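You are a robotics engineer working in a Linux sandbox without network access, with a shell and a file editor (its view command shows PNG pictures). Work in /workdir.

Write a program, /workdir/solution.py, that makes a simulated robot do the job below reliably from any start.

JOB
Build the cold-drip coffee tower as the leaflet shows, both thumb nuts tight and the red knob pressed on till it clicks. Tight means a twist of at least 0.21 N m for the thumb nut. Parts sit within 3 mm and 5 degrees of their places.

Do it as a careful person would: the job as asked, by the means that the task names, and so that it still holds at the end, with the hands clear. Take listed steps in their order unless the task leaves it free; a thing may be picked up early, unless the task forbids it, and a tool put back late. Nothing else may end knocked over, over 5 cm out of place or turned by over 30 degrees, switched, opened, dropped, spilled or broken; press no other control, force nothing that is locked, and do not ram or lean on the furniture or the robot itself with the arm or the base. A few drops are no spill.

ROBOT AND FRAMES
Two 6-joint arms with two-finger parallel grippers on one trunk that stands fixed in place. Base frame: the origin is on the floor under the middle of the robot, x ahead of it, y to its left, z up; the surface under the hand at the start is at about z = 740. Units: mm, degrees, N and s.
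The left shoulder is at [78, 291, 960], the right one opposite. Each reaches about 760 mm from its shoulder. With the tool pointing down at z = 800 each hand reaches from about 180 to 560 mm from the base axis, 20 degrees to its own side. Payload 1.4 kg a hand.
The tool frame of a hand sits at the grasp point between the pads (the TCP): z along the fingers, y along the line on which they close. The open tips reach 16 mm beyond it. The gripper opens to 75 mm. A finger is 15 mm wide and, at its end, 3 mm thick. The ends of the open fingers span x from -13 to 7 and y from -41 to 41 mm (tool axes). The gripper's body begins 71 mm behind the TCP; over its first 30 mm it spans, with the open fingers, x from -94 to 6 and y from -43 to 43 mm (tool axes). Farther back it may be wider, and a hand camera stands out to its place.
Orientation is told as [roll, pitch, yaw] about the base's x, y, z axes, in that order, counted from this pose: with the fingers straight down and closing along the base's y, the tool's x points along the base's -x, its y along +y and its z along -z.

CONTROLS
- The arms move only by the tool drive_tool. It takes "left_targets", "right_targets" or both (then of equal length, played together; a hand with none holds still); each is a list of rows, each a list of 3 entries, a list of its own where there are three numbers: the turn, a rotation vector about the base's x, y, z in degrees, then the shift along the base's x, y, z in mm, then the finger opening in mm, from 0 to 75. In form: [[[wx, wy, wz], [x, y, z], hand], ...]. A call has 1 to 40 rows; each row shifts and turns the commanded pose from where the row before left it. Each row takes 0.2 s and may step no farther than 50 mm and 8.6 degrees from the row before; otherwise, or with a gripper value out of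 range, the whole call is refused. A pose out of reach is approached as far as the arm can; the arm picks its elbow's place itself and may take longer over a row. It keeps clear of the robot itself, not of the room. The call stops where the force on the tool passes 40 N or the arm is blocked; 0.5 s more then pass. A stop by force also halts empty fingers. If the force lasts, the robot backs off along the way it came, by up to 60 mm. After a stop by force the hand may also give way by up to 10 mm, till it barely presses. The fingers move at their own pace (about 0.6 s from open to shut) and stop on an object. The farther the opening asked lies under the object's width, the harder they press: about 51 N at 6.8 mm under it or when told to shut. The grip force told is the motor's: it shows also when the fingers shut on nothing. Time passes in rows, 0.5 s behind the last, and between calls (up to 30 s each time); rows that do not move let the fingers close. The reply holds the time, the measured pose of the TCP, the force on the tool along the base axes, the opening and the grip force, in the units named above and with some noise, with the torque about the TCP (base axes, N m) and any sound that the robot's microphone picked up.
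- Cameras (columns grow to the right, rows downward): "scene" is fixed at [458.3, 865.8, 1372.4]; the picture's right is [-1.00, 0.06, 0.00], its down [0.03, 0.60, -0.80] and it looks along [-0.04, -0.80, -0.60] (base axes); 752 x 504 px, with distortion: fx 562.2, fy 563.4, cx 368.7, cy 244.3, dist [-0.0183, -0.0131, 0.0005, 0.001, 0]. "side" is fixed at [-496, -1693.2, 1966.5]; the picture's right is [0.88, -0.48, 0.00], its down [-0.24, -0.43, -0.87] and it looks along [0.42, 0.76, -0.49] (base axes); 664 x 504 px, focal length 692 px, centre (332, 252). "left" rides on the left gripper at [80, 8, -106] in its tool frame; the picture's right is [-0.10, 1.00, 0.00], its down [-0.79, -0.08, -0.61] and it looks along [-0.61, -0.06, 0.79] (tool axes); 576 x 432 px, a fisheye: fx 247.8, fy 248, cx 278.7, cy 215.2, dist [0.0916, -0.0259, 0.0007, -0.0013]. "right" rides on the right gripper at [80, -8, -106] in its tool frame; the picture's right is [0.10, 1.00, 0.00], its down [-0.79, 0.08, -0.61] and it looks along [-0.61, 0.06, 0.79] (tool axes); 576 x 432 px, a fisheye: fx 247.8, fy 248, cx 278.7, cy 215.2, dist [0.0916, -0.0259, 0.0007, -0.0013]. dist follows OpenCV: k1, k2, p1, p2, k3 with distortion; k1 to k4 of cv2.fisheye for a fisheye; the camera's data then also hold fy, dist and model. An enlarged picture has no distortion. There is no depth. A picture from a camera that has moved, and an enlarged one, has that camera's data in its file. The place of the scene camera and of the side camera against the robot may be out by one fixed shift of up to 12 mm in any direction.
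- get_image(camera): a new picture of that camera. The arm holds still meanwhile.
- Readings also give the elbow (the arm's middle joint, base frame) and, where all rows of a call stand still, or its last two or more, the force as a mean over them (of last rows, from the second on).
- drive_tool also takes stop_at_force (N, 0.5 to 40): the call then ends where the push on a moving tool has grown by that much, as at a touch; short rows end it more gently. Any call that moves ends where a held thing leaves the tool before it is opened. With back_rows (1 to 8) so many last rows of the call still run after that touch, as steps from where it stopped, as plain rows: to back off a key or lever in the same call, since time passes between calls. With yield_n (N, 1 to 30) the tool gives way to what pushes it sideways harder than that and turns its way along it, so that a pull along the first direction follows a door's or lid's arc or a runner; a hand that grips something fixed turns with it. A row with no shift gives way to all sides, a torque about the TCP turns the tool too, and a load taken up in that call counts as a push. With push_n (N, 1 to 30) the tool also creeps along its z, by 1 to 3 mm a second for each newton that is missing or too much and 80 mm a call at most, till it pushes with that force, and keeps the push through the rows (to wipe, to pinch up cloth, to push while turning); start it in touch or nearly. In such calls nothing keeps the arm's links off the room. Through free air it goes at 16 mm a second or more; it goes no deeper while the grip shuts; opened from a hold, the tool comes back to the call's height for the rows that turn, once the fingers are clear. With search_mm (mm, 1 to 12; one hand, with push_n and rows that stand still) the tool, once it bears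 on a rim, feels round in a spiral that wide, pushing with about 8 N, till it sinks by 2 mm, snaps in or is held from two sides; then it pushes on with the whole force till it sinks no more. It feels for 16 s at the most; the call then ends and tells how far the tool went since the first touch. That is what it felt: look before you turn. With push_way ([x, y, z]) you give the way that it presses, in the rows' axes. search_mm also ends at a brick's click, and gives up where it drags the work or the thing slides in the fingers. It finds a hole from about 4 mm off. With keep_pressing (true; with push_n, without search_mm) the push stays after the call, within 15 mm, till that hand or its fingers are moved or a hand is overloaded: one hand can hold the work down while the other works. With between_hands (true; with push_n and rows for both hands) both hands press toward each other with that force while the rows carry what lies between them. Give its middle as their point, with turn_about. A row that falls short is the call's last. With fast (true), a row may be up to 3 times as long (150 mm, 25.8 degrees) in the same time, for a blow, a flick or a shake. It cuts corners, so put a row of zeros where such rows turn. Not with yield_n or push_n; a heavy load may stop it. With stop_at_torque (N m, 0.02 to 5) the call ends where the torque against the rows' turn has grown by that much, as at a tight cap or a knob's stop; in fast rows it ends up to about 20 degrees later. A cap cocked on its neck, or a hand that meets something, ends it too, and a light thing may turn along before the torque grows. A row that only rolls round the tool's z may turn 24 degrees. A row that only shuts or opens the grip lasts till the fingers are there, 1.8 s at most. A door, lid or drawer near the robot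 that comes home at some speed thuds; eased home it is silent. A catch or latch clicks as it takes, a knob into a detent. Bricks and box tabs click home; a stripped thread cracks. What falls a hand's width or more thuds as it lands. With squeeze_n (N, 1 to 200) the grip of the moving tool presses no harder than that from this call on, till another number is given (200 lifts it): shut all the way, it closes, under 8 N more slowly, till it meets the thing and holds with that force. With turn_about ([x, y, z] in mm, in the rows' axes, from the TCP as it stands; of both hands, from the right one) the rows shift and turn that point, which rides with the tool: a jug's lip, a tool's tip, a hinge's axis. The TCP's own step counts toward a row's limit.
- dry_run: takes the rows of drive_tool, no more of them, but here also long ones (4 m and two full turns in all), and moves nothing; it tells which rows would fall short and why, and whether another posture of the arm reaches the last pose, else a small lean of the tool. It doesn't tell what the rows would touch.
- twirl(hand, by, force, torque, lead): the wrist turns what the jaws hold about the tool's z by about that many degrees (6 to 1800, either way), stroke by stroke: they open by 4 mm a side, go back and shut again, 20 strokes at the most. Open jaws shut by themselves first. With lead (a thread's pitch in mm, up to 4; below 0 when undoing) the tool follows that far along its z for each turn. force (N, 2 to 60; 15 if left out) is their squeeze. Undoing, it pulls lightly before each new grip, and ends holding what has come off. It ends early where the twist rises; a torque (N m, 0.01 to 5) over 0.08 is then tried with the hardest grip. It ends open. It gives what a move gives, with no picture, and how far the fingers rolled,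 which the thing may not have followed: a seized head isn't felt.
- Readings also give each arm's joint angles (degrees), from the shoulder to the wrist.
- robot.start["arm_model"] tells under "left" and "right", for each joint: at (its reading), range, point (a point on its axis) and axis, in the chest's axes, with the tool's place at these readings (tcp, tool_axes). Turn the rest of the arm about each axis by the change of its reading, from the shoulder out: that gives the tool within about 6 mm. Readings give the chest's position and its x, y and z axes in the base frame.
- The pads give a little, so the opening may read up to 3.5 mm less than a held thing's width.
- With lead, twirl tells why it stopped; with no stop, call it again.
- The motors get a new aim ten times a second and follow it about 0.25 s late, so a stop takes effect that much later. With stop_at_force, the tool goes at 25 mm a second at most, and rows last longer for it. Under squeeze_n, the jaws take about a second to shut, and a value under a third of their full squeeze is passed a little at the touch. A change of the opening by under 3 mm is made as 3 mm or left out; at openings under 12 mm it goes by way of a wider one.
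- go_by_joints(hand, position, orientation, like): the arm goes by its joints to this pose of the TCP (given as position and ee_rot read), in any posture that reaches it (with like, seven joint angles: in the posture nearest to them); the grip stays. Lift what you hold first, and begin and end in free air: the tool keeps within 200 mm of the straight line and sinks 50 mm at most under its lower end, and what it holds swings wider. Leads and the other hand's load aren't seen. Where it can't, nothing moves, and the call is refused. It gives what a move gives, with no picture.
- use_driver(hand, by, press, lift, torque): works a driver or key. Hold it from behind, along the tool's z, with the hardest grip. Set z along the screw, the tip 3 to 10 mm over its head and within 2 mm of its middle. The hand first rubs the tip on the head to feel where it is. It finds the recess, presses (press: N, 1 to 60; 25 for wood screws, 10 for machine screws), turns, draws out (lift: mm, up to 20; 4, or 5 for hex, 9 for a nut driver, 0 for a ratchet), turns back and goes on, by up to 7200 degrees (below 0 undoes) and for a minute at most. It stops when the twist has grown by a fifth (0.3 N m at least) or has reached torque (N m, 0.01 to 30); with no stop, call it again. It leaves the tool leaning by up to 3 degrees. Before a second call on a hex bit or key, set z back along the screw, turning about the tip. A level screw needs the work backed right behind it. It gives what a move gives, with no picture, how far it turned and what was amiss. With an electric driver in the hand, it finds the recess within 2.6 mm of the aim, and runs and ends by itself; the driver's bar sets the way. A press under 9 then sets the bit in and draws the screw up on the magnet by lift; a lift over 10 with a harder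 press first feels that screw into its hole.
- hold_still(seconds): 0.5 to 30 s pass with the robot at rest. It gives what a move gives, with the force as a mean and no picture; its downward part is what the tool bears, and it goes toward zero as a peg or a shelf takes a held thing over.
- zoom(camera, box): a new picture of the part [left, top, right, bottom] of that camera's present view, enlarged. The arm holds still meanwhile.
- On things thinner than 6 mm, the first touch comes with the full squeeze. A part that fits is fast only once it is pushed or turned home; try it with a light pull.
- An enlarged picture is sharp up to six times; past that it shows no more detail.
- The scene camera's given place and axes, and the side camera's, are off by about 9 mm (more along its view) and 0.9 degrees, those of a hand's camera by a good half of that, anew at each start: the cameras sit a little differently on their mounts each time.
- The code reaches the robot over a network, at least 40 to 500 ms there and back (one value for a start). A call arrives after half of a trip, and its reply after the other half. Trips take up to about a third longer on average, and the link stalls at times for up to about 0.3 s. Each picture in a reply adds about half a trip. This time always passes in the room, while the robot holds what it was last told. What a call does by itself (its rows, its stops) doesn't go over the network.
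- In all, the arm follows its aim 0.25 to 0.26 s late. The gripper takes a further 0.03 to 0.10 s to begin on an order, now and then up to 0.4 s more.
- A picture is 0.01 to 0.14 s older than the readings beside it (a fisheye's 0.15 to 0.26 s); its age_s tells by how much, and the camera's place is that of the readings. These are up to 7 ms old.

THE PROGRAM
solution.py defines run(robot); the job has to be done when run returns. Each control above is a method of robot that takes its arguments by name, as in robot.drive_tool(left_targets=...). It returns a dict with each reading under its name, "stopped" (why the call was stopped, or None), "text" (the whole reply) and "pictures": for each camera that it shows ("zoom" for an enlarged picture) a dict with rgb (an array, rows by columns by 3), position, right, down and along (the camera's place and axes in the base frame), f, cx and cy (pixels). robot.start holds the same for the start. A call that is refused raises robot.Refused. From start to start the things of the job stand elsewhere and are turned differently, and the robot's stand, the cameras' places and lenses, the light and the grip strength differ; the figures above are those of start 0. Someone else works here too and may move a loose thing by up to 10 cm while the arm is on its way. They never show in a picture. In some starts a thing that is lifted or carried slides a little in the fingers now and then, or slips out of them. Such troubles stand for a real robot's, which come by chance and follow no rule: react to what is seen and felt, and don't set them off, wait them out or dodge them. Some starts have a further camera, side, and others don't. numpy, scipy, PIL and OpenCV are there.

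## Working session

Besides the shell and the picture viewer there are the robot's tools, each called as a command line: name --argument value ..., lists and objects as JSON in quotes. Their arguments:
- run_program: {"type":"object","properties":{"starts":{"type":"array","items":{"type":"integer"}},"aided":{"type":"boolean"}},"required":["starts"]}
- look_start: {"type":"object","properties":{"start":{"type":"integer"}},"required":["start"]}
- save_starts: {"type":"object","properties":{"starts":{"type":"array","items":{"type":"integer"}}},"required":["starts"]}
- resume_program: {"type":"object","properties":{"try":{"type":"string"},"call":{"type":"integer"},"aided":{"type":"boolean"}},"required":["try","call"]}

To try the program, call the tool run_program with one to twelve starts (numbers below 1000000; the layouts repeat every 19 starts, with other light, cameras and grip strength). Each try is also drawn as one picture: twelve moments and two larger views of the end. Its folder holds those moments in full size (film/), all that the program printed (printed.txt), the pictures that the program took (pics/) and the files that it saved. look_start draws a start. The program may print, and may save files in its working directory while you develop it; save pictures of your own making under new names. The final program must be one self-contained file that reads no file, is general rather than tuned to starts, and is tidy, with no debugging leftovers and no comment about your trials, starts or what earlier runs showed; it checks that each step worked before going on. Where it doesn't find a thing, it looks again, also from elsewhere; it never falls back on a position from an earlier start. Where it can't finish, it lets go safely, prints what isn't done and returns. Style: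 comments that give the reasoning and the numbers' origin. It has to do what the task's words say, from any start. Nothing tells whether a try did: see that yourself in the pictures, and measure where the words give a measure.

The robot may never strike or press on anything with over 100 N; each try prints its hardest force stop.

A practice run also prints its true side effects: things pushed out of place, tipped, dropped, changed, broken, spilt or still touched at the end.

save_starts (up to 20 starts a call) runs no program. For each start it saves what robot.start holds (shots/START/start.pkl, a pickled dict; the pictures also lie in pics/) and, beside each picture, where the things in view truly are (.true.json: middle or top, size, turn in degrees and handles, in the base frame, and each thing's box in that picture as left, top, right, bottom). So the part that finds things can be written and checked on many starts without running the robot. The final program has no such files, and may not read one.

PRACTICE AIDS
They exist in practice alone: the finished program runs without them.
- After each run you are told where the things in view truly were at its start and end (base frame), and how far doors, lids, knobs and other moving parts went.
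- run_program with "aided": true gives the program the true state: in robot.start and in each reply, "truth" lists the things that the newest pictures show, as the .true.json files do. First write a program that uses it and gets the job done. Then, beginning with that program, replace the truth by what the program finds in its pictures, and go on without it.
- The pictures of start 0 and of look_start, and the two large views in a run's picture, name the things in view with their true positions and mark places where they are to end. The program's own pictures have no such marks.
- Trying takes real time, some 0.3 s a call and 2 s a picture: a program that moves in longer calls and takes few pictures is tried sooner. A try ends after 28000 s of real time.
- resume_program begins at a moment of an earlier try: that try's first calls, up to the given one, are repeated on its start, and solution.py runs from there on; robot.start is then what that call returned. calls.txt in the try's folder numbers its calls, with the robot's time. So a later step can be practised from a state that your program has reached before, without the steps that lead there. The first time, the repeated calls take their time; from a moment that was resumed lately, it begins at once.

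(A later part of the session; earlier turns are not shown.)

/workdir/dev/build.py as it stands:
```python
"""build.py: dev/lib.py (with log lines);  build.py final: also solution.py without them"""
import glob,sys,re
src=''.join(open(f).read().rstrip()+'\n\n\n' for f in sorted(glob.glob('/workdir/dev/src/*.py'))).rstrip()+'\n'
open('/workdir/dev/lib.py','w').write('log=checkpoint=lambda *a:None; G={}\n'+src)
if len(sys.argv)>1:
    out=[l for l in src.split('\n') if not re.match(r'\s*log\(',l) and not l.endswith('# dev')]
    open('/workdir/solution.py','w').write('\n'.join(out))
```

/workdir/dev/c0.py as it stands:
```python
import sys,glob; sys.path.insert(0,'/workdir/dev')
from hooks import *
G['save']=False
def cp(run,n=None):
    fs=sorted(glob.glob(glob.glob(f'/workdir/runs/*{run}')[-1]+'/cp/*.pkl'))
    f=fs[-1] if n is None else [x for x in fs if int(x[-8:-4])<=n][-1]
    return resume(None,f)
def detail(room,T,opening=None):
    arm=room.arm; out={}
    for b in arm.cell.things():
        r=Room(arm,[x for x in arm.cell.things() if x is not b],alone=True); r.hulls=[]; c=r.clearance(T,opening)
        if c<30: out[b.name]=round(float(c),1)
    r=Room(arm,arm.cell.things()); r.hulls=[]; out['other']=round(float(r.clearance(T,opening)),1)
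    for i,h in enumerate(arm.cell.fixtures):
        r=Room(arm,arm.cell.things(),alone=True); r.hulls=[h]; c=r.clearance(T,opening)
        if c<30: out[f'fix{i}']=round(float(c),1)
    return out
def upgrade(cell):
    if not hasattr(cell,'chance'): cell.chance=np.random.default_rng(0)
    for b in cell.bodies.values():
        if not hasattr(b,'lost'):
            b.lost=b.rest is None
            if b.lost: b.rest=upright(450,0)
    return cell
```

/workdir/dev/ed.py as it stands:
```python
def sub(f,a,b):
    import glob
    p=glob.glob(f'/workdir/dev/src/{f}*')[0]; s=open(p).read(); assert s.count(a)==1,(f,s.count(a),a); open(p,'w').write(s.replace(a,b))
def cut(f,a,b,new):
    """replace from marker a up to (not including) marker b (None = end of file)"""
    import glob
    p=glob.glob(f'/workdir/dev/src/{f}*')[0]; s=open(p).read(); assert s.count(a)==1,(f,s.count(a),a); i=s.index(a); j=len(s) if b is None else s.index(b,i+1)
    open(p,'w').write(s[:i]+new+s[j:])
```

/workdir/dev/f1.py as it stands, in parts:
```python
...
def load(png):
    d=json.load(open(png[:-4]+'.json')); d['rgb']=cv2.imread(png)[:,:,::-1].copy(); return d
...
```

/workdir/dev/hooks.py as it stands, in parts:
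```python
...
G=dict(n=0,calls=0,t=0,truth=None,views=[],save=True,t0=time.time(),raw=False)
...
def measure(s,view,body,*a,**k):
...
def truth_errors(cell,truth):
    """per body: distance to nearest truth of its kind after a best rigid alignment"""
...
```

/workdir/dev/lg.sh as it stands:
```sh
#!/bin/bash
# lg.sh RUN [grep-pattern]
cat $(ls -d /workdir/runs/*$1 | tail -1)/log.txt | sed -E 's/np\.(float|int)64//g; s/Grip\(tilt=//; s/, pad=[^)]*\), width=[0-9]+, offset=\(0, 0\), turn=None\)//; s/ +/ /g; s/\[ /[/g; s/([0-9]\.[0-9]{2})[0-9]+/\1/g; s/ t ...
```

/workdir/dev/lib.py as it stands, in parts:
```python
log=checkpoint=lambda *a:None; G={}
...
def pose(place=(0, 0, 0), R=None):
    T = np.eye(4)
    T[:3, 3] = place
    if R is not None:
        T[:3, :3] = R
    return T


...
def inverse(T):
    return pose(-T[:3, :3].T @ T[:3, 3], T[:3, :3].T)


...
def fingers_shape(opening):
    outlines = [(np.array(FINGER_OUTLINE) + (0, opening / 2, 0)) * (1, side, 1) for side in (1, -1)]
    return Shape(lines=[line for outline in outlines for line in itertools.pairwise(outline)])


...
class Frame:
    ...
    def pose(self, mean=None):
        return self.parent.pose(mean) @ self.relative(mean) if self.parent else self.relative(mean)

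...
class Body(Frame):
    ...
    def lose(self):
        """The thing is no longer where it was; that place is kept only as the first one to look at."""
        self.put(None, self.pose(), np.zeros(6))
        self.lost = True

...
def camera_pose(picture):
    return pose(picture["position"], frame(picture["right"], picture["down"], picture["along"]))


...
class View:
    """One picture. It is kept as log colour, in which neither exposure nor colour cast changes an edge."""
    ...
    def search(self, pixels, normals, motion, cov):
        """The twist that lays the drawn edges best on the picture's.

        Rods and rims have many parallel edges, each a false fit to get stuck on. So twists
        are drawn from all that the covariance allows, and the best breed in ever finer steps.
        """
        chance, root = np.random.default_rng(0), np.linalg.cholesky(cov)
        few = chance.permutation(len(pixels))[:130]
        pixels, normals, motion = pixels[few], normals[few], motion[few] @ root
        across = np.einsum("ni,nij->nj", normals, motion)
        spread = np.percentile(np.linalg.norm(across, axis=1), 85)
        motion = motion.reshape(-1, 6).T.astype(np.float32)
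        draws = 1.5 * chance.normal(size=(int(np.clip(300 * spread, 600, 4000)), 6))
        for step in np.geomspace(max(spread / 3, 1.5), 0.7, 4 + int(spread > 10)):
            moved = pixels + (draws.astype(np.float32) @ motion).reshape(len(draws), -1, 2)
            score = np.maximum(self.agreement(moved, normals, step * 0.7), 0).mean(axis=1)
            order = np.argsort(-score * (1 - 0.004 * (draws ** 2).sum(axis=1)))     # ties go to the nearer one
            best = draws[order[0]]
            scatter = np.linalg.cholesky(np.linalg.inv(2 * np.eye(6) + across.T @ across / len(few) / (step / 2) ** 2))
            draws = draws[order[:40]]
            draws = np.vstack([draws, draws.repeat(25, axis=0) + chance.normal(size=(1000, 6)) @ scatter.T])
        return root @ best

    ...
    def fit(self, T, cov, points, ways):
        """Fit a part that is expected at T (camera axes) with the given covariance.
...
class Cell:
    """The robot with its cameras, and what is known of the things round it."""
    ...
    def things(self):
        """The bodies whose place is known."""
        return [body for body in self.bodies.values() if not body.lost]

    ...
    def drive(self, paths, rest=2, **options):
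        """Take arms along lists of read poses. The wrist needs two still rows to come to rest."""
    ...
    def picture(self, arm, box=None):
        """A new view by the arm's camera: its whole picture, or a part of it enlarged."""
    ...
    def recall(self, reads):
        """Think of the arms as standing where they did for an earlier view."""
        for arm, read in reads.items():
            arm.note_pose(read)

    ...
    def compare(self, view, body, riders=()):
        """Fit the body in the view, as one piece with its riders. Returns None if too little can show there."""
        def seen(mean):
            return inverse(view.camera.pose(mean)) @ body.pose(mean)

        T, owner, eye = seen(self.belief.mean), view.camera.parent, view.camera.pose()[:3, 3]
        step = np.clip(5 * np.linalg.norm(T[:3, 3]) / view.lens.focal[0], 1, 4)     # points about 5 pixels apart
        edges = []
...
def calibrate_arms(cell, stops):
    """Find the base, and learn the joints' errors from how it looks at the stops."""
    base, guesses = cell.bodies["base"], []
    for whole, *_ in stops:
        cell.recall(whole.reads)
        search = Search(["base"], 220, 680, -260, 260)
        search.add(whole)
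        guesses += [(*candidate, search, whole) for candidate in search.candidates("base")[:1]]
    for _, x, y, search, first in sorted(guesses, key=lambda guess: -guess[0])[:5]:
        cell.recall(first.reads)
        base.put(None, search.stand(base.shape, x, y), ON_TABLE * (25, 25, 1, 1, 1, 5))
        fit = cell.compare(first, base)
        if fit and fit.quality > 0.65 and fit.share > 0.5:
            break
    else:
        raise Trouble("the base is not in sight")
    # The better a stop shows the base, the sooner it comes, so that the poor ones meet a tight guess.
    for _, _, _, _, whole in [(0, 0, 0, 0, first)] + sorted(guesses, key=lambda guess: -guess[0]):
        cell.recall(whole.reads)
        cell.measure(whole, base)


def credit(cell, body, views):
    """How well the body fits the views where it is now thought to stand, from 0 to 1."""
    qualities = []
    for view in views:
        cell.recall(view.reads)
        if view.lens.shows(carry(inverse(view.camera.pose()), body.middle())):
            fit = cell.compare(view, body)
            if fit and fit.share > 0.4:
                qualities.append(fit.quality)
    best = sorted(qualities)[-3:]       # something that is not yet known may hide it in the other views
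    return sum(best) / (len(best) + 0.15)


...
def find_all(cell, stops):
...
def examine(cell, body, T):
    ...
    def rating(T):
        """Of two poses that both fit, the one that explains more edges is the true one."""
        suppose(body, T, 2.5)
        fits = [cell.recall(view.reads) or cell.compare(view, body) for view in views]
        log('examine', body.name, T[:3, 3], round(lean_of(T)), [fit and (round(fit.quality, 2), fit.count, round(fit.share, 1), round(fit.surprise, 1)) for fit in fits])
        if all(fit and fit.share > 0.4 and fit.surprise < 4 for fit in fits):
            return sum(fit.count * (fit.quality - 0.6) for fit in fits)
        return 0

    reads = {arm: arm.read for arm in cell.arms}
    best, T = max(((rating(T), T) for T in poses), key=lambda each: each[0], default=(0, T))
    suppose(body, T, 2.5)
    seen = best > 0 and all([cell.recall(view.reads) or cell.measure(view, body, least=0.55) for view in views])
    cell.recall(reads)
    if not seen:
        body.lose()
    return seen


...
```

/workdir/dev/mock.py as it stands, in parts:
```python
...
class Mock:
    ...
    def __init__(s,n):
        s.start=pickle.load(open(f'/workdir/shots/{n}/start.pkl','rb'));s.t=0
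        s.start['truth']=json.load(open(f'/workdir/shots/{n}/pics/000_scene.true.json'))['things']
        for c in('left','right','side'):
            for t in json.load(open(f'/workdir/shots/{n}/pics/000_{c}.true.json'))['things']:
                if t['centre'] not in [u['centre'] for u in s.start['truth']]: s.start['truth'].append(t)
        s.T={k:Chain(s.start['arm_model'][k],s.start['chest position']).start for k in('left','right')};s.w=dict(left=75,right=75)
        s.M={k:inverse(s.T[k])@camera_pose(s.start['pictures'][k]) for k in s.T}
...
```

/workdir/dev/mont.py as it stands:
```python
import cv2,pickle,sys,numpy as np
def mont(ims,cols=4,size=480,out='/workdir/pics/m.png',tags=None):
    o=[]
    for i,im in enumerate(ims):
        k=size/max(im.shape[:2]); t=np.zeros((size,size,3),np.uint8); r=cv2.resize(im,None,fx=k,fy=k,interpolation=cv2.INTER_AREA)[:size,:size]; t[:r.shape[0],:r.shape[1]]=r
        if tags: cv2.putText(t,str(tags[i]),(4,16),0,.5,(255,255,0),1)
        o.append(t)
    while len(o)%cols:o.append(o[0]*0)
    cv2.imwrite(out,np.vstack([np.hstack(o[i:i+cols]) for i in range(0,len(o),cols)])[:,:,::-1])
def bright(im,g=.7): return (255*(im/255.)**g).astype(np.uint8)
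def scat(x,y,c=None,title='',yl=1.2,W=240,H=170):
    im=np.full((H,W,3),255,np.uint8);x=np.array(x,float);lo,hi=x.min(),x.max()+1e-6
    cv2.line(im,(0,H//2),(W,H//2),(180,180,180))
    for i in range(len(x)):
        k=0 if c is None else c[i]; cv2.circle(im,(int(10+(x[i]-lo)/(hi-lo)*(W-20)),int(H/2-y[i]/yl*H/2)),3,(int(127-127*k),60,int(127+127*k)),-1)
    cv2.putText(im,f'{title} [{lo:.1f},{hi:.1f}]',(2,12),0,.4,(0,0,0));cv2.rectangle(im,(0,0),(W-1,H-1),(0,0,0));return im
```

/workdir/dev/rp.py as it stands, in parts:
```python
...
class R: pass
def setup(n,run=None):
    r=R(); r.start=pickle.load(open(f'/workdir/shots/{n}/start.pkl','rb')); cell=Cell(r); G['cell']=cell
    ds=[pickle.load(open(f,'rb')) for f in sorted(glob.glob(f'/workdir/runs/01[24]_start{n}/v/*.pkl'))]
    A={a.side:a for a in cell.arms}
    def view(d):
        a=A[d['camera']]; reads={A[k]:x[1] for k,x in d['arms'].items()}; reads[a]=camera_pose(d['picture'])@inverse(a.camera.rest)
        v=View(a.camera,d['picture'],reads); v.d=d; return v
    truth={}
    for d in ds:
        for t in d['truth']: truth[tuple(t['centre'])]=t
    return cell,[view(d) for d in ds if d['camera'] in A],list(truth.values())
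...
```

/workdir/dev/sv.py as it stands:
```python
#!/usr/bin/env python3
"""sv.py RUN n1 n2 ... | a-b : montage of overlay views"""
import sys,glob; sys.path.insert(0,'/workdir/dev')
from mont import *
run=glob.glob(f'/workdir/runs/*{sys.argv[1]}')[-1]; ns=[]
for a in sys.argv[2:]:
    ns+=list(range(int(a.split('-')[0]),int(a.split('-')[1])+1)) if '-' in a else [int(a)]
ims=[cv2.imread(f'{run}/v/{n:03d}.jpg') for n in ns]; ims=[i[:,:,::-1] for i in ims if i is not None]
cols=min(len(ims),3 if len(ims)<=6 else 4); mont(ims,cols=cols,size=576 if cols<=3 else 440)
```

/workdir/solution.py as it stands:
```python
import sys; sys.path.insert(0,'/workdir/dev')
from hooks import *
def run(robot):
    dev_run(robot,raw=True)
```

```bash
cd /workdir; cat > dev/tr.py <<'EOF'
"""tr.py RUN name.. : where the truth of these kinds changes, by view"""
import sys,glob,pickle,numpy as np
run=glob.glob(f'/workdir/runs/*{sys.argv[1]}')[-1]; last={}; lo,hi=map(int,sys.argv[2].split('-'))
for f in sorted(glob.glob(run+'/v/*.pkl')):
    n=int(f.split('/')[-1][:-4])
    if not lo<=n<=hi: continue
    tr=pickle.load(open(f,'rb'))['truth'] or []
    for i,t in enumerate(tr):
        if any(k in t['name'] for k in sys.argv[3:]):
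            v=(*t['centre'],t['yaw'],t['tilt']); key=t['name']
            if all(np.abs(np.subtract(v,o)).max()>1.5 for o in last.get(key,[])[-3:]): print(n,key,v); last.setdefault(key,[]).append(v)
EOF
python3 dev/tr.py 032_start26 30-75 cup carafe mesh; W=130 dev/lg.sh 032_start26 | sed 's/ truth \[.*//' | sed -n '3,14p'; ls runs/032_start26/film | tr '\n' ' '
```

```text
34 coffee carafe (458.0, -199.0, 777.0, 45.0, 0)
34 filter cup (517.0, -96.0, 773.0, 153.0, 0)
34 mesh filter (514.0, 1.0, 754.0, 4.0, 0)
35 filter cup (431.0, -122.0, 773.0, 152.0, 0)
37 filter cup (432.0, -123.0, 773.0, 154.0, 1)
37 mesh filter (435.0, -81.0, 820.0, 4.0, 1)
38 coffee carafe (467.0, -212.0, 777.0, 49.0, 0)
38 filter cup (432.0, -163.0, 768.0, -146.0, 90)
38 mesh filter (402.0, -112.0, 754.0, 7.0, 0)
[41 r257] CP long 2
[41 r259] relocate mesh [514.05 -5.08] [400. -120.] 0.0 26.46 right (24, tip=19, (30), (30))
[49 r280] take miss [-0.66 0.02 -7.65]
[50 r281] take miss [-2.62 -2.22 -5.81]
[51 r282] take miss [-0.33 0.13 0.51]
[52 r283] closed 11.6 [0. 0.27 -0.55 -0.06 -0.36 -0.09]
[58 r294] STOPPED drive_tool stopped in row 4 (right hand): the arm was blocked; the commanded pose is now the measured one
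[63 r302] set down at [399.4 -121.41 739.72] 1.15
[66 r309] relocate disc [354.67 69.24] [340. 160.] 0.0 23.83 left (20, tip=8.5, (-30), (-30))
[73 r319] take miss [-0.3 -0.19 -7.16]
[74 r320] take miss [-0.35 0.29 0.42]
[75 r321] closed 55.0 [0.29 0.08 -0.54 0.43 -0.77 -0.1 ]
00_0s.png 01_21s.png 02_69s.png 03_90s.png 04_116s.png 05_139s.png 06_165s.png 07_195s.png 08_237s.png 09_286s.png 10_336s.png 11_384s.png 
```

```bash
cd /workdir; cat > dev/mv.py <<'EOF'
"""jumps of table-standing things between successive views"""
import sys,glob,pickle,numpy as np
for run in sorted(glob.glob(f'/workdir/runs/{sys.argv[1]}')):
    last={}; out=[]
    for f in sorted(glob.glob(run+'/v/*.pkl'),key=lambda f:int(f.split('/')[-1][:-4])):
        n=int(f.split('/')[-1][:-4]); d=pickle.load(open(f,'rb'))
        if n<34: continue
        tips=[a[0][:3,3] for a in d['arms'].values()]
        for t in d['truth'] or []:
            k=t['name']; c=np.array(t['centre'])
            if k in('long spacer','short spacer','walnut shelf','dripper base'): continue
            if k in last:
                p,held,m=last[k]
                if np.linalg.norm(c-p)>12 and c[2]<800 and p[2]<800 and not held and min(np.linalg.norm(c-x) for x in tips)>30: out.append(f'v{m}-{n} {k.split()[-1]} {np.linalg.norm(c-p):.0f}mm')
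            last[k]=(c,min(np.linalg.norm(c-x) for x in tips)<45,n)
    print(run.split('/')[-1],out)
EOF
python3 dev/mv.py '032_start*'; python3 dev/mv.py '028_start*'; W=100 dev/lg.sh 032_start20 'plan|reloc|DONE' | sed 's/ truth \[.*//' | head -8; grep -c . runs/032_start20/calls.txt; python3 dev/tr.py 032_start20 34-110 carafe
```

```text
032_start0 ['v34-35 carafe 51mm']
032_start20 ['v84-85 carafe 69mm']
032_start21 []
032_start25 []
032_start26 ['v34-35 cup 90mm', 'v37-38 carafe 16mm', 'v37-38 cup 40mm']
032_start27 []
032_start28 []
032_start29 []
032_start30 []
032_start31 ['v328-329 carafe 20mm']
028_start0 []
028_start20 []
028_start21 []
028_start23 []
028_start24 ['v123-124 filter 85mm']
028_start25 []
[41 r238] relocate nut 1 [284.23 -20.18] [500. 0.] 0.0 18.30 right (20, tip=4.5, (75), (45))
[83 r314] plan long 2 18.3 left (68, tip=73, (-15), (-90))
[123 r391] DONE long 2
[123 r391] plan long 1 20.4 left (68, tip=73, (-15), (-60))
[191 r509] DONE long 1
[191 r509] plan carafe 13.7 right (25, tip=60, (30), (0))
[203 r538] plan carafe 13.3 right (25, tip=60, (30), (0))
[243 r608] DONE carafe
1760
34 coffee carafe (522.0, -109.0, 777.0, 167.0, 0)
85 coffee carafe (559.0, -51.0, 777.0, 169.0, 0)
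91 coffee carafe (290.0, -1.0, 924.0, 139.0, 1)
93 coffee carafe (290.0, -3.0, 906.0, 139.0, 1)
95 coffee carafe (292.0, -1.0, 898.0, 139.0, 1)
97 coffee carafe (292.0, -2.0, 806.0, 139.0, 0)
99 coffee carafe (293.0, -1.0, 796.0, 139.0, 1)
```

```bash
cd /workdir; cat > dev/q5.py <<'EOF'
from c0 import *
for run in sys.argv[1:]:
  for n in (41,10000):
    cell,tag,_=cp(run,n); m=cell.belief.mean; s=np.sqrt(np.diag(cell.belief.cov))
    for a in cell.arms:
        print(run[-2:],tag[:6].ljust(6),a.side[0],'off',m[a.offset].round(1),'sag',m[a.sag].round(1),'mnt',m[a.mount].round(1),'cam',m[a.camera.slot].round(1))
EOF
cd dev; python3 q5.py 032_start30 032_start25 032_start31 | tr -s ' '; cd ..;  dev/lg.sh 032_start30 SURVEY; W=400 dev/lg.sh 032_start30 SURVEY | cut -c150-; python3 dev/sv.py 032_start30 5 8 11 14 17 20 23 26 29 32; python3 -c "
from PIL import Image
a=Image.open('/workdir/pics/m.png'); print(a.size)"
```

```text
30 long 2 l off [ 0.3 0.2 0.4 2.2 -1.6 1.9] sag [ 0.2 -0.1 -0. -0. -0. 0.1] mnt [ 3.2 -3.5 0.6 0.3 -0.9] cam [ 2.3 1.6 2. -0. 0.2 0.3]
30 long 2 r off [-0.6 -0. 0.7 -1. 0.3 -1. ] sag [-0. -0.1 0. -0. -0.1 0. ] mnt [11.7 -6.7 -2. 0.4 0.1] cam [ 4.4 -0.6 1.6 -0.1 0.2 0.2]
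30 nut 2 l off [ 0.9 0.4 0.1 1.9 -1.8 1.9] sag [ 0.1 0.1 0.2 -0.1 0.6 -0. ] mnt [ 4.3 -8.3 -1.7 0. -0.8] cam [ 3. 1.9 0.5 0. -0.1 0.3]
30 nut 2 r off [ 1.5 0.5 -0.5 1.9 -0.1 5.4] sag [ 0.1 -0.2 0.1 -0.2 0.1 0.7] mnt [ 16.9 -14. -0.9 0. -0.7] cam [ 2.9 -1.8 1.8 -0.6 0.7 0.3]
25 long 2 l off [-0.3 0. 0. -4.1 0.7 -4.4] sag [ 0.5 0. 0.1 -0. -0. 0.1] mnt [-10.3 3.2 0.7 0.1 -0.8] cam [ 2.1 -0.8 8.1 0.1 -0.1 -0.1]
25 long 2 r off [-0.2 0.6 0.4 3. 1.5 1.7] sag [ 0.3 -0.1 -0. 0. -0. -0.1] mnt [12.1 -1.2 -0.2 0. -1.1] cam [ 0.3 0.4 -4.8 -0.3 -0.2 -0.2]
25 knob l off [-0.2 0.6 -0.3 -4.1 0.6 -4.8] sag [ 0.1 0.3 0.2 0.1 -0.1 0.1] mnt [-11.7 2.5 0.4 0.1 -1.1] cam [ 2.3 -0.9 7.8 0. -0.2 0.1]
25 knob r off [-0.3 1. 0.1 2.9 1.4 1.6] sag [-0. 0.1 0.1 0.3 -0.1 -0.2] mnt [11.9 -0.8 -2.3 -0. -1.3] cam [ 0.5 1. -5.8 -0.1 -0.2 -0.1]
31 long 2 l off [-0.3 0.3 -0.2 3.3 -0.8 1.4] sag [ 0.2 -0.1 0.1 0. -0. -0. ] mnt [ 4.4 1.4 0.9 0.3 -0.2] cam [-0.8 -2.9 -8.1 -0.1 0.3 -0.7]
31 long 2 r off [0.2 0.3 0.6 2. 1. 0.5] sag [ 0.3 0.1 0. 0. -0.1 0. ] mnt [ 0.2 0.9 0.3 0. -1. ] cam [ 6.5 -1.3 -3.2 -0.5 -0.2 -0.3]
31 nut 1 l off [-0.6 0.9 -0.7 3.5 -1. 1.3] sag [ 0. -0.1 0.2 0.1 0.1 -0.1] mnt [ 5.6 2.7 -2. 0.1 -0.6] cam [-1. -2.2 -8.4 0.2 0.3 -0.7]
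31 nut 1 r off [-0.1 0.5 -0. 2.5 0.7 0.3] sag [-0. 0.4 0.1 0.2 -0.2 0.1] mnt [ 1. 2.3 -1.6 0. -1. ] cam [ 7.3 -1.9 -3.1 -0.7 -0.5 -0.3]
[41 r115] SURVEY rss 103 lost [] shift[-2.9 -5. ] turn-2.4 base:6.5 long 2:2.7 long 1:2.3 carafe:6.7 shelf 1:1.6 cup:15.7 mesh:9.4 short 2:2.8 short 1:3.5 disc:5.4 shelf 
1:3.5 disc:5.4 shelf 2:5.7 collar:15.3 nut 1:163.5 nut 2:6.4 reservoir:22.1 valve:4.2 lid:10.5
(1760, 1320)
```

View /workdir/pics/m.png

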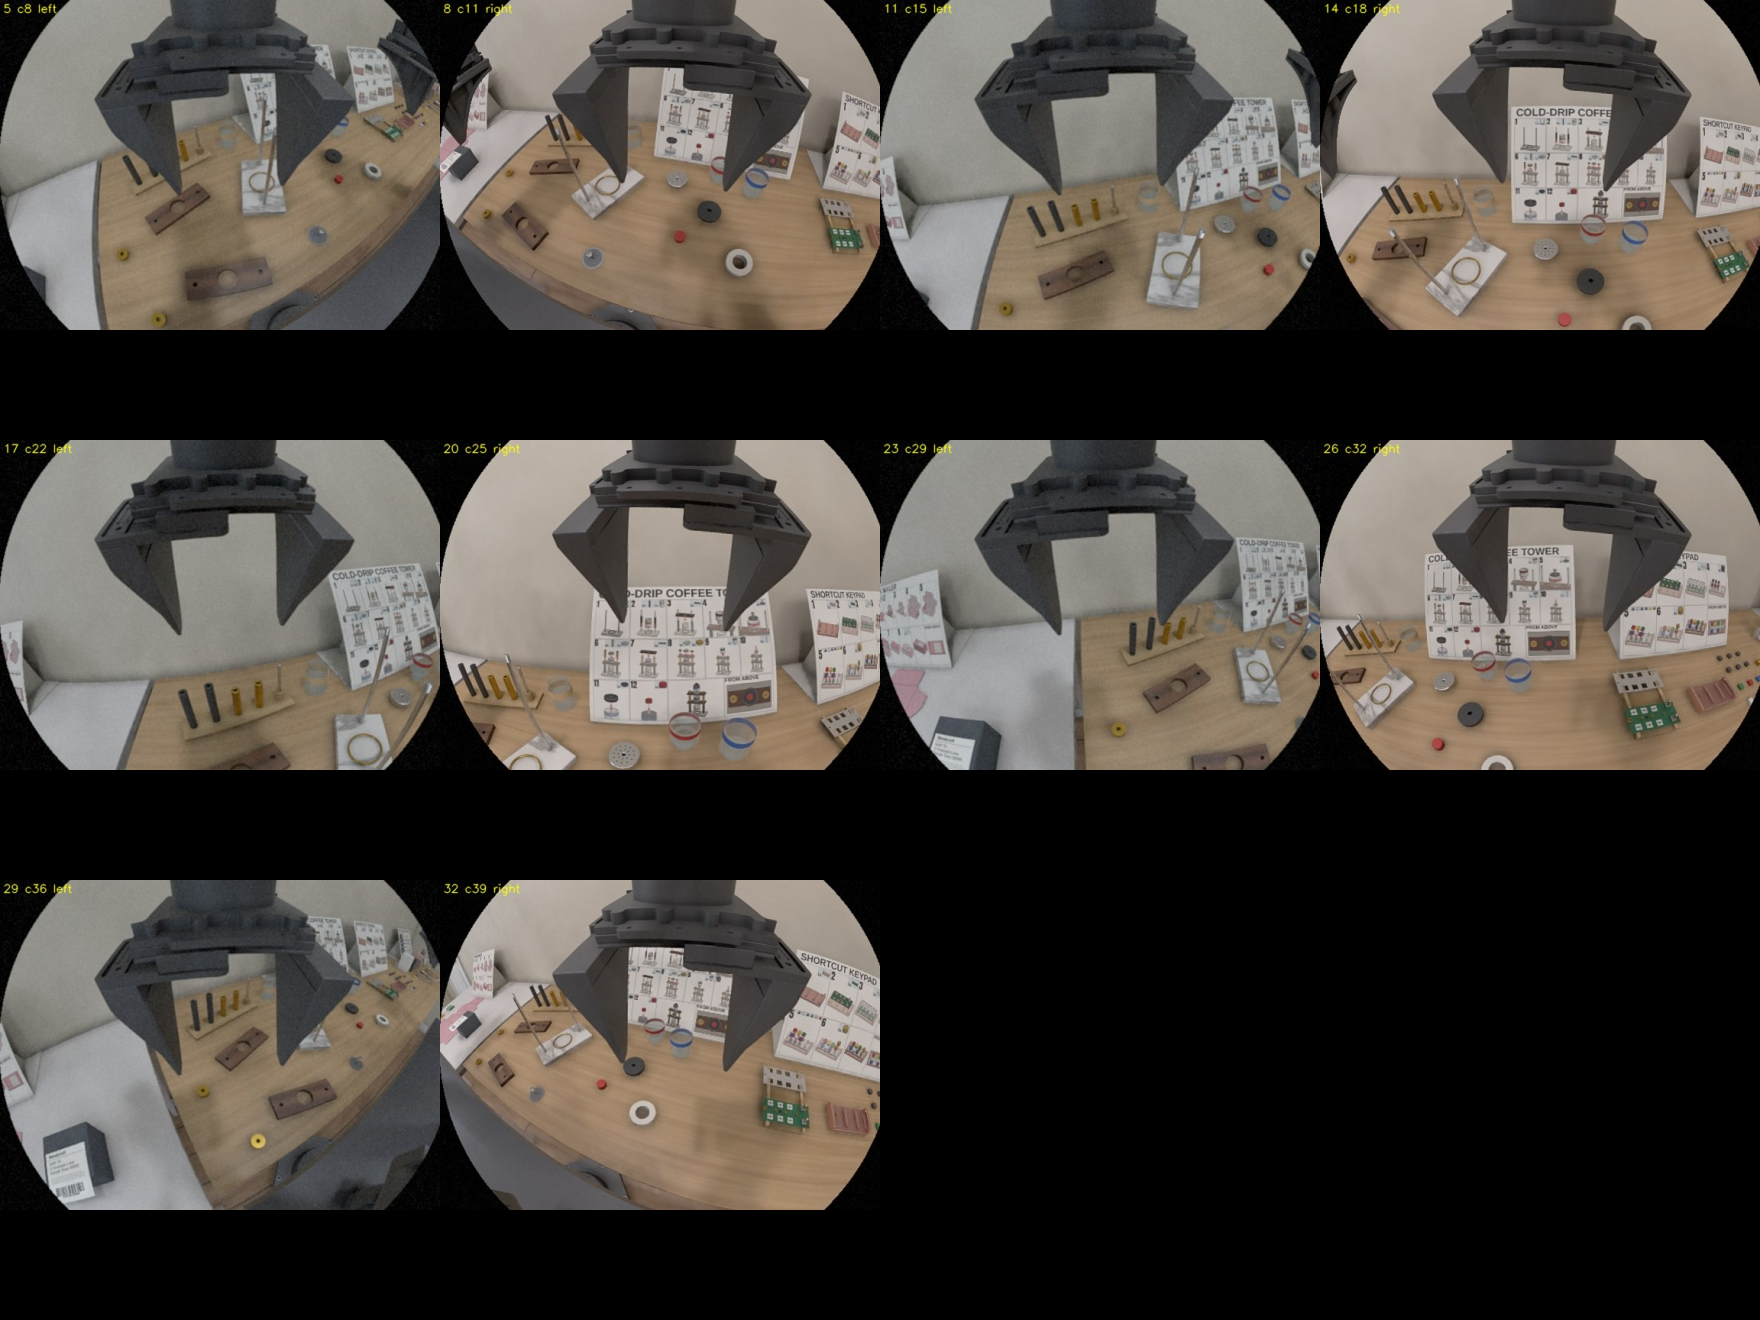

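```bash
cd /workdir; ls runs/032_start30/pics | head -8 | tr '\n' ' '; ls runs/032_start30/pics | wc -l; cat runs/032_start30/pics/$(ls runs/032_start30/pics | grep json | sed -n 8p) | tr -d ' \n' | cut -c1-500; echo; cat dev/rp.py | head -40
```

```text
000_left.json 000_left.png 000_right.json 000_right.png 000_scene.json 000_scene.png 000_side.json 000_side.png 2056
{"position":[158.4,-75.8,1126.0],"right":[-0.0997,0.9947,-0.0275],"down":[0.5614,0.0791,0.8237],"along":[0.8216,0.0667,-0.5662],"f":559.2,"cx":326.9,"cy":304.3,"age_s":0.229}

"""replay recorded surveys"""
import sys; sys.path.insert(0,'/workdir/dev')
from hooks import *; import glob,hooks
G['save']=False
class R: pass
def setup(n,run=None):
    r=R(); r.start=pickle.load(open(f'/workdir/shots/{n}/start.pkl','rb')); cell=Cell(r); G['cell']=cell
    ds=[pickle.load(open(f,'rb')) for f in sorted(glob.glob(f'/workdir/runs/01[24]_start{n}/v/*.pkl'))]
    A={a.side:a for a in cell.arms}
    def view(d):
        a=A[d['camera']]; reads={A[k]:x[1] for k,x in d['arms'].items()}; reads[a]=camera_pose(d['picture'])@inverse(a.camera.rest)
        v=View(a.camera,d['picture'],reads); v.d=d; return v
    truth={}
    for d in ds:
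        for t in d['truth']: truth[tuple(t['centre'])]=t
    return cell,[view(d) for d in ds if d['camera'] in A],list(truth.values())
def prepare(n):
    cell,views,truth=setup(n)
    if views[0].d['tag'] is None:
        for v in views[:4]: v.d['tag']='fingers'
    for v in views:
        if v.d['tag']=='fingers':
            a=v.camera.parent; cell.recall(v.reads); a.fingers.shape=fingers_shape(v.d['arms'][a.side][2]); cell.measure(v,a.fingers,least=.7)
    sv=[v for v in views if v.d['tag']!='fingers']
    stops=[]
    for v in sv:
        if v.lens.dist is not None: stops.append([v])
        else: stops[-1].append(v)
    return cell,[s for s in stops if len(s)==3],truth
if __name__=='__main__':
    os.chdir('/tmp/mock'); out=f'log{os.getpid()}'; os.makedirs(out,exist_ok=True); os.chdir(out); G['verbose']=0
    for n in map(int,sys.argv[1:]):
        log('=====',n); cell,stops,truth=prepare(n); calibrate_arms(cell,stops); t=time.time(); find_all(cell,stops)
        log('%.1fs'%(time.time()-t),np.round(cell.bounds),truth_errors(cell,truth))
        pickle.dump({n:b.pose() for n,b in cell.bodies.items() if b.rest is not None},open(f'/workdir/dev/lay{n}.pkl','wb'))
    print(open('log.txt').read())
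```

```bash
cd /workdir; ls runs/032_start30/pics | grep json | sed -n '5,12p' | tr '\n' ' '; cat > dev/rs.py <<'EOF'
"""replay the survey of a run from its pics/ folder"""
from c0 import *
import json,hooks
class R: pass
def load(run):
    d=glob.glob(f'/workdir/runs/*{run}')[-1]; old=cp(run,41)[0]; last=cp(run)[0]
    r=R(); r.start=pickle.load(open('/workdir/shots/0/start.pkl','rb')); cell=Cell(r); G['cell']=cell
    for a,o in zip(cell.arms,old.arms): a.chain=o.chain; a.camera.rest=o.camera.rest; a.camera.lens=o.camera.lens
    pics=[]
    for f in [f for f in sorted(glob.glob(d+'/pics/*.json'),key=lambda f:int(f.split('/')[-1].split('_')[0])) if not f.split('/')[-1].startswith('000')][:34]:
        p=json.load(open(f)); p['rgb']=cv2.imread(f[:-5]+'.png')[:,:,::-1]
        if '_zoom' not in f:
            j=json.load(open(d+'/pics/000_'+f.split('_')[-1])); p={**j,**p}
        pics.append(p)
    L,Rr=cell.arms; owners=[L,Rr,L,Rr]+[L,L,L,Rr,Rr,Rr]*5
    reads=[camera_pose(p)@inverse(a.camera.rest) for p,a in zip(pics,owners)]
    views=[]
    for i,(p,a) in enumerate(zip(pics,owners)):
        k=i//2*2 if i<4 else 4+(i-4)//6*6; rd={L:reads[k],Rr:reads[k+(1 if i<4 else 3)]}; rd[a]=reads[i]
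        views.append(View(a.camera,p,rd)); views[-1].n=i+1
    for i,v in enumerate(views[:4]):
        a=v.camera.parent; cell.recall(v.reads); a.width=30.1 if i<2 else 75.1; a.fingers.shape=fingers_shape(a.width); cell.measure(v,a.fingers,least=.7)
    truth=pickle.load(open(d+'/v/034.pkl','rb'))['truth']
    return cell,[views[4+3*i:7+3*i] for i in range(10)],truth,last
def report(cell,last):
    return ' '.join(f'{a.side[0]}{(cell.belief.mean[a.offset]-last.belief.mean[o.offset]).round(1)}' for a,o in zip(cell.arms,last.arms))
if __name__=='__main__':
    hooks.log=lib.log=lambda *a:print(*a); G['verbose']=len(sys.argv)==2
    for run in sys.argv[1:]:
        cell,stops,truth,last=load(run); calibrate_arms(cell,stops); print(run,'after base',report(cell,last)); G['verbose']=0; lib.log=lambda *a:0
        find_all(cell,stops); print(report(cell,last),truth_errors(cell,truth))
EOF
cd dev; python3 rs.py 032_start30 2>&1 | tr -s ' '
```

```text
002_zoom.json 003_zoom.json 005_zoom.json 006_zoom.json 009_left.json 010_zoom.json 011_zoom.json 012_right.json  v 1 L fingers ok q0.99 s1.4 n190 d[ 3.3 -2.3 -1.5] [ 0.2 -0. -0.2]
 v 2 R fingers ok q0.99 s1.5 n190 d[-1. -4.8 0.5] [ 0.2 0.2 -0. ]
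 v 3 L fingers ok q0.97 s1.5 n200 d[-0.5 -0.1 0.9] [ 0. 0. -0.]
 v 4 R fingers ok q0.99 s2.5 n192 d[ 0.9 -0. -1.5] [ 0. -0. -0.]
 v 17 L base ok q0.86 s2.2 n409 d[ 5.6 -4.2 15.2] [ 2.6 2.8 -3.4]
 v 17 L base ok q0.87 s2.0 n408 d[0.2 0.1 0.9] [ 0.1 -0.1 -0.1]
 v 8 R base ok q0.77 s1.6 n355 d[20.8 -5.7 1.4] [0.2 1. 3.2]
 v 23 L base ok q0.87 s1.3 n489 d[ 3.8 -2.8 -5.2] [-0.3 -0.8 -0.1]
 v 26 R base ok q0.87 s2.6 n439 d[ 3.3 19. -12.9] [1.1 0.8 1.2]
 v 14 R base ok q0.88 s1.4 n489 d[-3.5 -0.6 -0.3] [ 0.1 0.1 -0.3]
 v 32 R base ok q0.89 s1.0 n421 d[ 2.9 2.1 -2.5] [ 0.4 -0.2 0.2]
 v 11 L base ok q0.87 s1.2 n465 d[-1.1 -1.7 0.1] [0.1 0.1 0.2]
 v 5 L base ok q0.93 s1.1 n396 d[ 1.4 0.6 -0.9] [-0.1 -0.1 -0.3]
 v 20 R base ok q0.81 s0.8 n222 d[-0.3 -0.7 0.7] [-0. 0.2 0.2]
 v 29 L base ok q0.93 s1.2 n65 d[ 2.9 -1.8 -3.8] [-0.2 -0.5 0.2]
032_start30 after base l[-1. 0.2 -0.1 0.4 -0.1 -0.3] r[-1.2 -0.6 1. -0.6 -0.4 0.2]
l[-0.7 -0.1 0.4 0.1 0.1 0.1] r[-1. -0.2 1.1 -0.9 -0.4 0.5] shift[ 4.4 -7.6] turn-0.8 base:0.3 long 2:1.3 long 1:1.2 carafe:0.8 shelf 1:0.7 cup:1.1 mesh:1.0 short 2:0.9 short 1:0.9 disc:0.9 shelf 2:0.5 collar:1.7 nut 1:160.3 nut 2:1.5 reservoir:0.9 valve:1.0 lid:0.6
```

```bash
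cd /workdir/dev; cat > q6.py <<'EOF'
from rs import *
import copy
_rng=np.random.default_rng; S=[0]
np.random.default_rng=lambda s=None:_rng(S[0])
lines=[]; hooks.log=lib.log=lambda *a:lines.append(' '.join(map(str,a))); G['verbose']=1
for run in sys.argv[2:]:
    cell,stops,truth,last=load('032_start'+run); m,c=cell.belief.mean.copy(),cell.belief.cov.copy(); an=[a.angles for a in cell.arms]; res=[]
    for seed in range(int(sys.argv[1])):
        S[0]=seed; cell.belief.mean,cell.belief.cov=m.copy(),c.copy(); lines.clear(); t=time.time()
        cell.bodies['base'].lose(); calibrate_arms(cell,stops)
        res.append((np.r_[[cell.belief.mean[a.offset] for a in cell.arms]].ravel(),list(lines)))
    med=np.median([r[0] for r in res],axis=0); dev=[np.abs(r[0]-med).max() for r in res]
    print(run,np.round(dev,1),f'{time.time()-t:.1f}s',flush=True)
    if max(dev)>1 and len(sys.argv)<4: print('\n'.join(res[int(np.argmax(dev))][1]))
EOF
(python3 q6.py 10 0 20 21 25 26 > /tmp/a.txt & python3 q6.py 10 27 28 29 31 > /tmp/b.txt; wait); cat /tmp/a.txt /tmp/b.txt | tr -s ' '; python3 q6.py 16 30 | tr -s ' '
```

```text
0 [0.1 0.1 0.1 0. 0.1 0.2 0.1 0.1 0.6 0.2] 2.3s
20 [0.2 0.1 0.2 0.2 0.2 0.2 0.5 0.2 0.5 0.4] 2.4s
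21 [1.9 1.3 3.1 1.8 2.8 2.3 3. 1.7 2.9 1.8] 2.2s
25 [0.1 0. 0.1 0.1 0.1 0. 0. 0.1 0. 0.1] 2.3s
26 [0.1 0. 0. 0. 0. 0. 0. 0. 0. 0. ] 1.9s
27 [0. 0. 0.1 0.1 0.1 0. 0.1 0.1 0. 0.1] 2.8s
28 [0.3 0.1 0. 0.1 0.1 0.1 0.1 0.2 0. 0.1] 2.6s
29 [0.1 0.7 0.3 0.6 1.3 0.5 0.5 0.3 0.4 2.2] 2.3s
31 [0.1 0.1 0.2 0.3 0.1 0.2 0.1 0.2 0.1 0.7] 2.3s
30 [0.1 9.7 0.1 0.2 6.9 7.2 0.4 0.4 1.1 0.1 0.1 0.1 0.1 0.1 0.2 7.4] 1.9s
 v 17 L base ok q0.83 s1.3 n409 d[ 4.3 -2.9 15. ] [ 1.7 1.6 -2.4]
 v 17 L base ok q0.85 s1.8 n411 d[ 0.5 -0.3 0.3] [ 0.3 0.4 -0.3]
 v 8 R base ok q0.62 s3.0 n378 d[33. 1.2 12.4] [-1.7 -1.4 -4.2]
 v 23 L base ok q0.86 s1.7 n489 d[ 2.6 -4.9 -2.3] [-0.7 0.2 -0.4]
 v 26 R base BAD q0.34 s5.2 n444 d[ 24.3 31. -22.5] [ 2.7 -0.1 2.1]
 v 14 R base BAD q0.74 s7.7 n490 d[-22.6 21.2 -14.6] [1.6 2.7 1.5]
 v 32 R base BAD q0.74 s7.1 n346 d[ 35.1 38. -35.4] [3.8 0. 3.9]
 v 11 L base ok q0.84 s3.1 n464 d[ 1. 0.1 -1.4] [ 0.7 -0.3 0.1]
 v 5 L base ok q0.92 s1.7 n390 d[ 3.2 -0.1 -1.9] [-0. -0.3 -0.3]
 v 20 R base BAD q0.30 s3.6 n240 d[-18. 10.7 -5.5] [ 0.6 1.3 -0.6]
 v 29 L base ok q0.92 s1.5 n77 d[ 1.1 -5.2 -3.5] [-0.3 -0.3 0.4]
```

```bash
cd /workdir; cat > /tmp/e4.py <<'EOF'
import sys; sys.path.insert(0,'/workdir/dev')
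from ed import *
sub('40','''        chance, root = np.random.default_rng(0), np.linalg.cholesky(cov)
''','''        chance, root = self.camera.parent.cell.chance, np.linalg.cholesky(cov)
''')
cut('65','''    # The better a stop shows the base, the sooner''','''def credit(''','''    views, belief = [guess[-1] for guess in guesses], cell.belief
    before, outcomes = (belief.mean, belief.cov), []
    # An arm's first fit starts from a wide guess and may settle on wrong edges, which spoils the later
    # ones. So the views are taken in several orders, and the outcome that suits all of them best is kept.
    for _ in range(8):
        belief.mean, belief.cov = map(np.copy, before)
        order = np.argsort([-guess[0] * cell.chance.uniform(0.5, 1) for guess in guesses])
        for index in order:
            cell.measure(views[index], base, least=0.7)
        fits = [cell.compare(view, base) for view in views]
        merit = sum(fit.count * (fit.quality - fit.surprise / 50) for fit in fits if fit)
        log('merit', merit, [belief.mean[arm.offset].round(1) for arm in cell.arms])
        outcomes.append((merit, belief.mean, belief.cov))
    _, belief.mean, belief.cov = max(outcomes, key=lambda outcome: outcome[0])


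''')
# compare() recalls the view's postures itself; drive() and picture() return to the present
sub('60','''        def seen(mean):
            return inverse(view.camera.pose(mean)) @ body.pose(mean)

''','''        def seen(mean):
            return inverse(view.camera.pose(mean)) @ body.pose(mean)

        self.recall(view.reads)
''')
sub('65','''        cell.recall(first.reads)
        base.put''','''        base.put''')
sub('65','''    for view in views:
        cell.recall(view.reads)
        for body in cell.things():''','''    for view in views:
        for body in cell.things():''')
sub('72','''[cell.recall(view.reads) or cell.compare(view, body) for view in views]''','''[cell.compare(view, body) for view in views]''')
sub('72','''all([cell.recall(view.reads) or cell.measure(view, body, least=0.55) for view in views])''','''all(cell.measure(view, body, least=0.55) for view in views)''')
EOF
python3 /tmp/e4.py; python3 dev/build.py; cd dev; sed -i "s/S\[0\]=seed;/cell.chance=_rng(seed);/; s/^np.random.default_rng=.*//; s/G\['verbose'\]=1/G['verbose']=0/" q6.py; (python3 q6.py 5 21 29 > /tmp/a.txt & python3 q6.py 5 30 20 > /tmp/b.txt; wait); cat /tmp/a.txt /tmp/b.txt | tr -s ' '; cat > q7.py <<'EOF'
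from rs import *
hooks.log=lib.log=lambda *a:print(*a); G['verbose']=0
cell,stops,truth,last=load('032_start21'); calibrate_arms(cell,stops); print([last.belief.mean[a.offset].round(1) for a in last.arms])
EOF
python3 q7.py | tr -s ' '
```

```text
21 [0.2 0.4 0.1 0.1 0.3] 14.6s
29 [0.2 0.5 0.2 0.6 0.1] 9.2s
30 [0.2 0.4 0.3 0.1 0.2] 15.0s
20 [0.7 0.5 0.6 0.4 0.4] 13.1s
merit 3066.6252043251525 [array([-0.2, 1. , -0.3, 0.7, -1. , 1.6]), array([ 0.5, 0.2, 0.1, -1.4, 1.6, 3.2])]
merit 3009.786694453987 [array([ 0.8, 0.6, -0.4, 1.1, -1.4, 1.4]), array([ 0.1, 1.6, -0.2, -2.1, 1.5, 3.2])]
merit 3070.9175008623665 [array([-0.4, 1.3, -0.3, 0.7, -1.1, 1.7]), array([ 0.6, 0.9, 0. , -1.6, 1.7, 3.2])]
merit 3069.3633849024573 [array([-0.2, 1.2, -0.4, 0.8, -1.2, 1.7]), array([ 0.4, 0.6, 0. , -1.5, 1.5, 2.9])]
merit 3049.375070411323 [array([ 0.2, 1.3, -0.5, 0.8, -1.2, 1.6]), array([ 0.3, 1.1, -0.2, -1.7, 1.7, 3.1])]
merit 3060.551431105217 [array([-0.1, 1.1, -0.4, 0.8, -1.2, 1.5]), array([ 0.4, 1.1, -0.1, -1.6, 1.7, 3. ])]
merit 3047.7661430920916 [array([-0.3, 1.2, -0.1, 0.4, -1.2, 1.4]), array([ 0.6, 0.6, 0. , -1.6, 1.5, 2.8])]
merit 3071.3256229229637 [array([-0.4, 1. , -0.4, 0.9, -1.1, 1.6]), array([ 0.5, 0.6, -0. , -1.5, 1.6, 3. ])]
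[array([-0.3, 1.2, -0.7, 1.2, -1.1, 1.7]), array([ 0.4, 0.6, -0.1, -1.5, 1.4, 3.2])]
```

```bash
cd /workdir; W=120 dev/lg.sh 032_start31 | awk -F'[][ ]' '$2>=640 && $2<=997' | grep -vE ' v [0-9]+ |centre|inspect' | sed 's/ truth \[.*//; s/ r[0-9]*\]/]/' | awk 'NR<12 || /nut at|twist|TROUBLE|STOP/ || NR>150' | awk 'NR<45 || NR%3==0' | head -70
```

```text
[643] down [-0.12 -0.95 -1.65] [-1.0, 0.4, 0.3]
[654] down [-0.11 0.61 -2.47] [-0.5, 1.3, 0.4]
[665] down [-1.14 -0.6 -3.59] [-0.9, 1.5, -0.3]
[668] lowered [0.25 0.39 0.64] [0.5, 0.1, 0.9]
[669] STOPPED drive_tool stopped in row 4 (left hand): the force on the tool changed by as much as was asked; the 
[669] seated [0.21 -1.1 0.14] [-1.2, 2.0, 4.0]
[673] check True [0.35 -0.62 1.17 -0.4 -0.11 -0.01] [0.13 0.1 0.13 0.1 0.12 1. ]
[673] DONE short 1
[673] CP disc
[673] plan disc 18.3 right (35, tip=8.5, (-15), (45))
[681] take miss [0.83 0.34 -7.6 ]
[703] STOPPED drive_tool stopped in row 3 (right hand): the force on the tool changed by as much as was asked; the
[704] STOPPED drive_tool stopped in row 4 (right hand): the force on the tool changed by as much as was asked; the
[733] STOPPED drive_tool stopped in row 5 (left hand): the force on the tool changed by as much as was asked; the 
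[735] STOPPED drive_tool stopped in row 4 (left hand): the force on the tool changed by as much as was asked; the 
[814] nut at [62.08 0.27 220.07] 0 85.36
[821] nut at [61.89 0.06 219.38] 150 84.09
[829] nut at [61.94 0.13 218.94] 300 83.76
[836] nut at [62.01 0.16 218.46] 450 83.67
[843] nut at [62. 0.16 217.95] 600 83.63
[850] nut at [62.02 0.17 217.43] 750 83.59
[857] nut at [62.03 0.16 216.91] 900 83.58
[864] nut at [61.97 0.18 216.43] 1050 83.58
[872] nut at [62.01 0.15 215.92] 1200 83.50
[880] nut at [61.95 0.11 215.45] 1350 83.48
[887] nut at [61.97 0.13 214.91] 1500 83.47
[894] nut at [61.96 0.13 214.41] 1650 83.46
[901] nut at [61.99 0.12 213.85] 1800 83.44
[908] nut at [62. 0.14 213.32] 1950 83.40
[922] nut at [61.98 0.13 212.81] 2100 83.36
[933] nut at [62.06 0.11 212.51] 2200 83.24
[945] nut at [62. 0.07 212.55] 2224 83.13
[946] twist 0.28 212.55
[958] nut at [62. 0. 212.45] 2252 83.13
[958] twist 0.28 212.45
[962] STOPPED drive_tool stopped in row 10 (left hand): the held thing left the tool; the commanded pose is now th
[966] nut at [62. 0. 212.41] 2264 83.13
[967] twist 0.24 212.41
[971] STOPPED drive_tool stopped in row 5 (left hand): the held thing left the tool; the commanded pose is now the
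[975] nut at [62. 0. 212.37] 2276 83.13
[975] twist 0.22 212.36
[979] STOPPED drive_tool stopped in row 10 (left hand): the held thing left the tool; the commanded pose is now th
[979] sweep 8 12 [0.22 3.49 0.02] 0.02 0.0
[981] sweep 12 0 [1.72 -1.15 0.21] 0.03 38.1
[983] nut at [62. 0. 212.33] 2288 83.13
[991] TROUBLE fitting the nut is not where it was
[997] TROUBLE nut 1 the nut is not where it was
```

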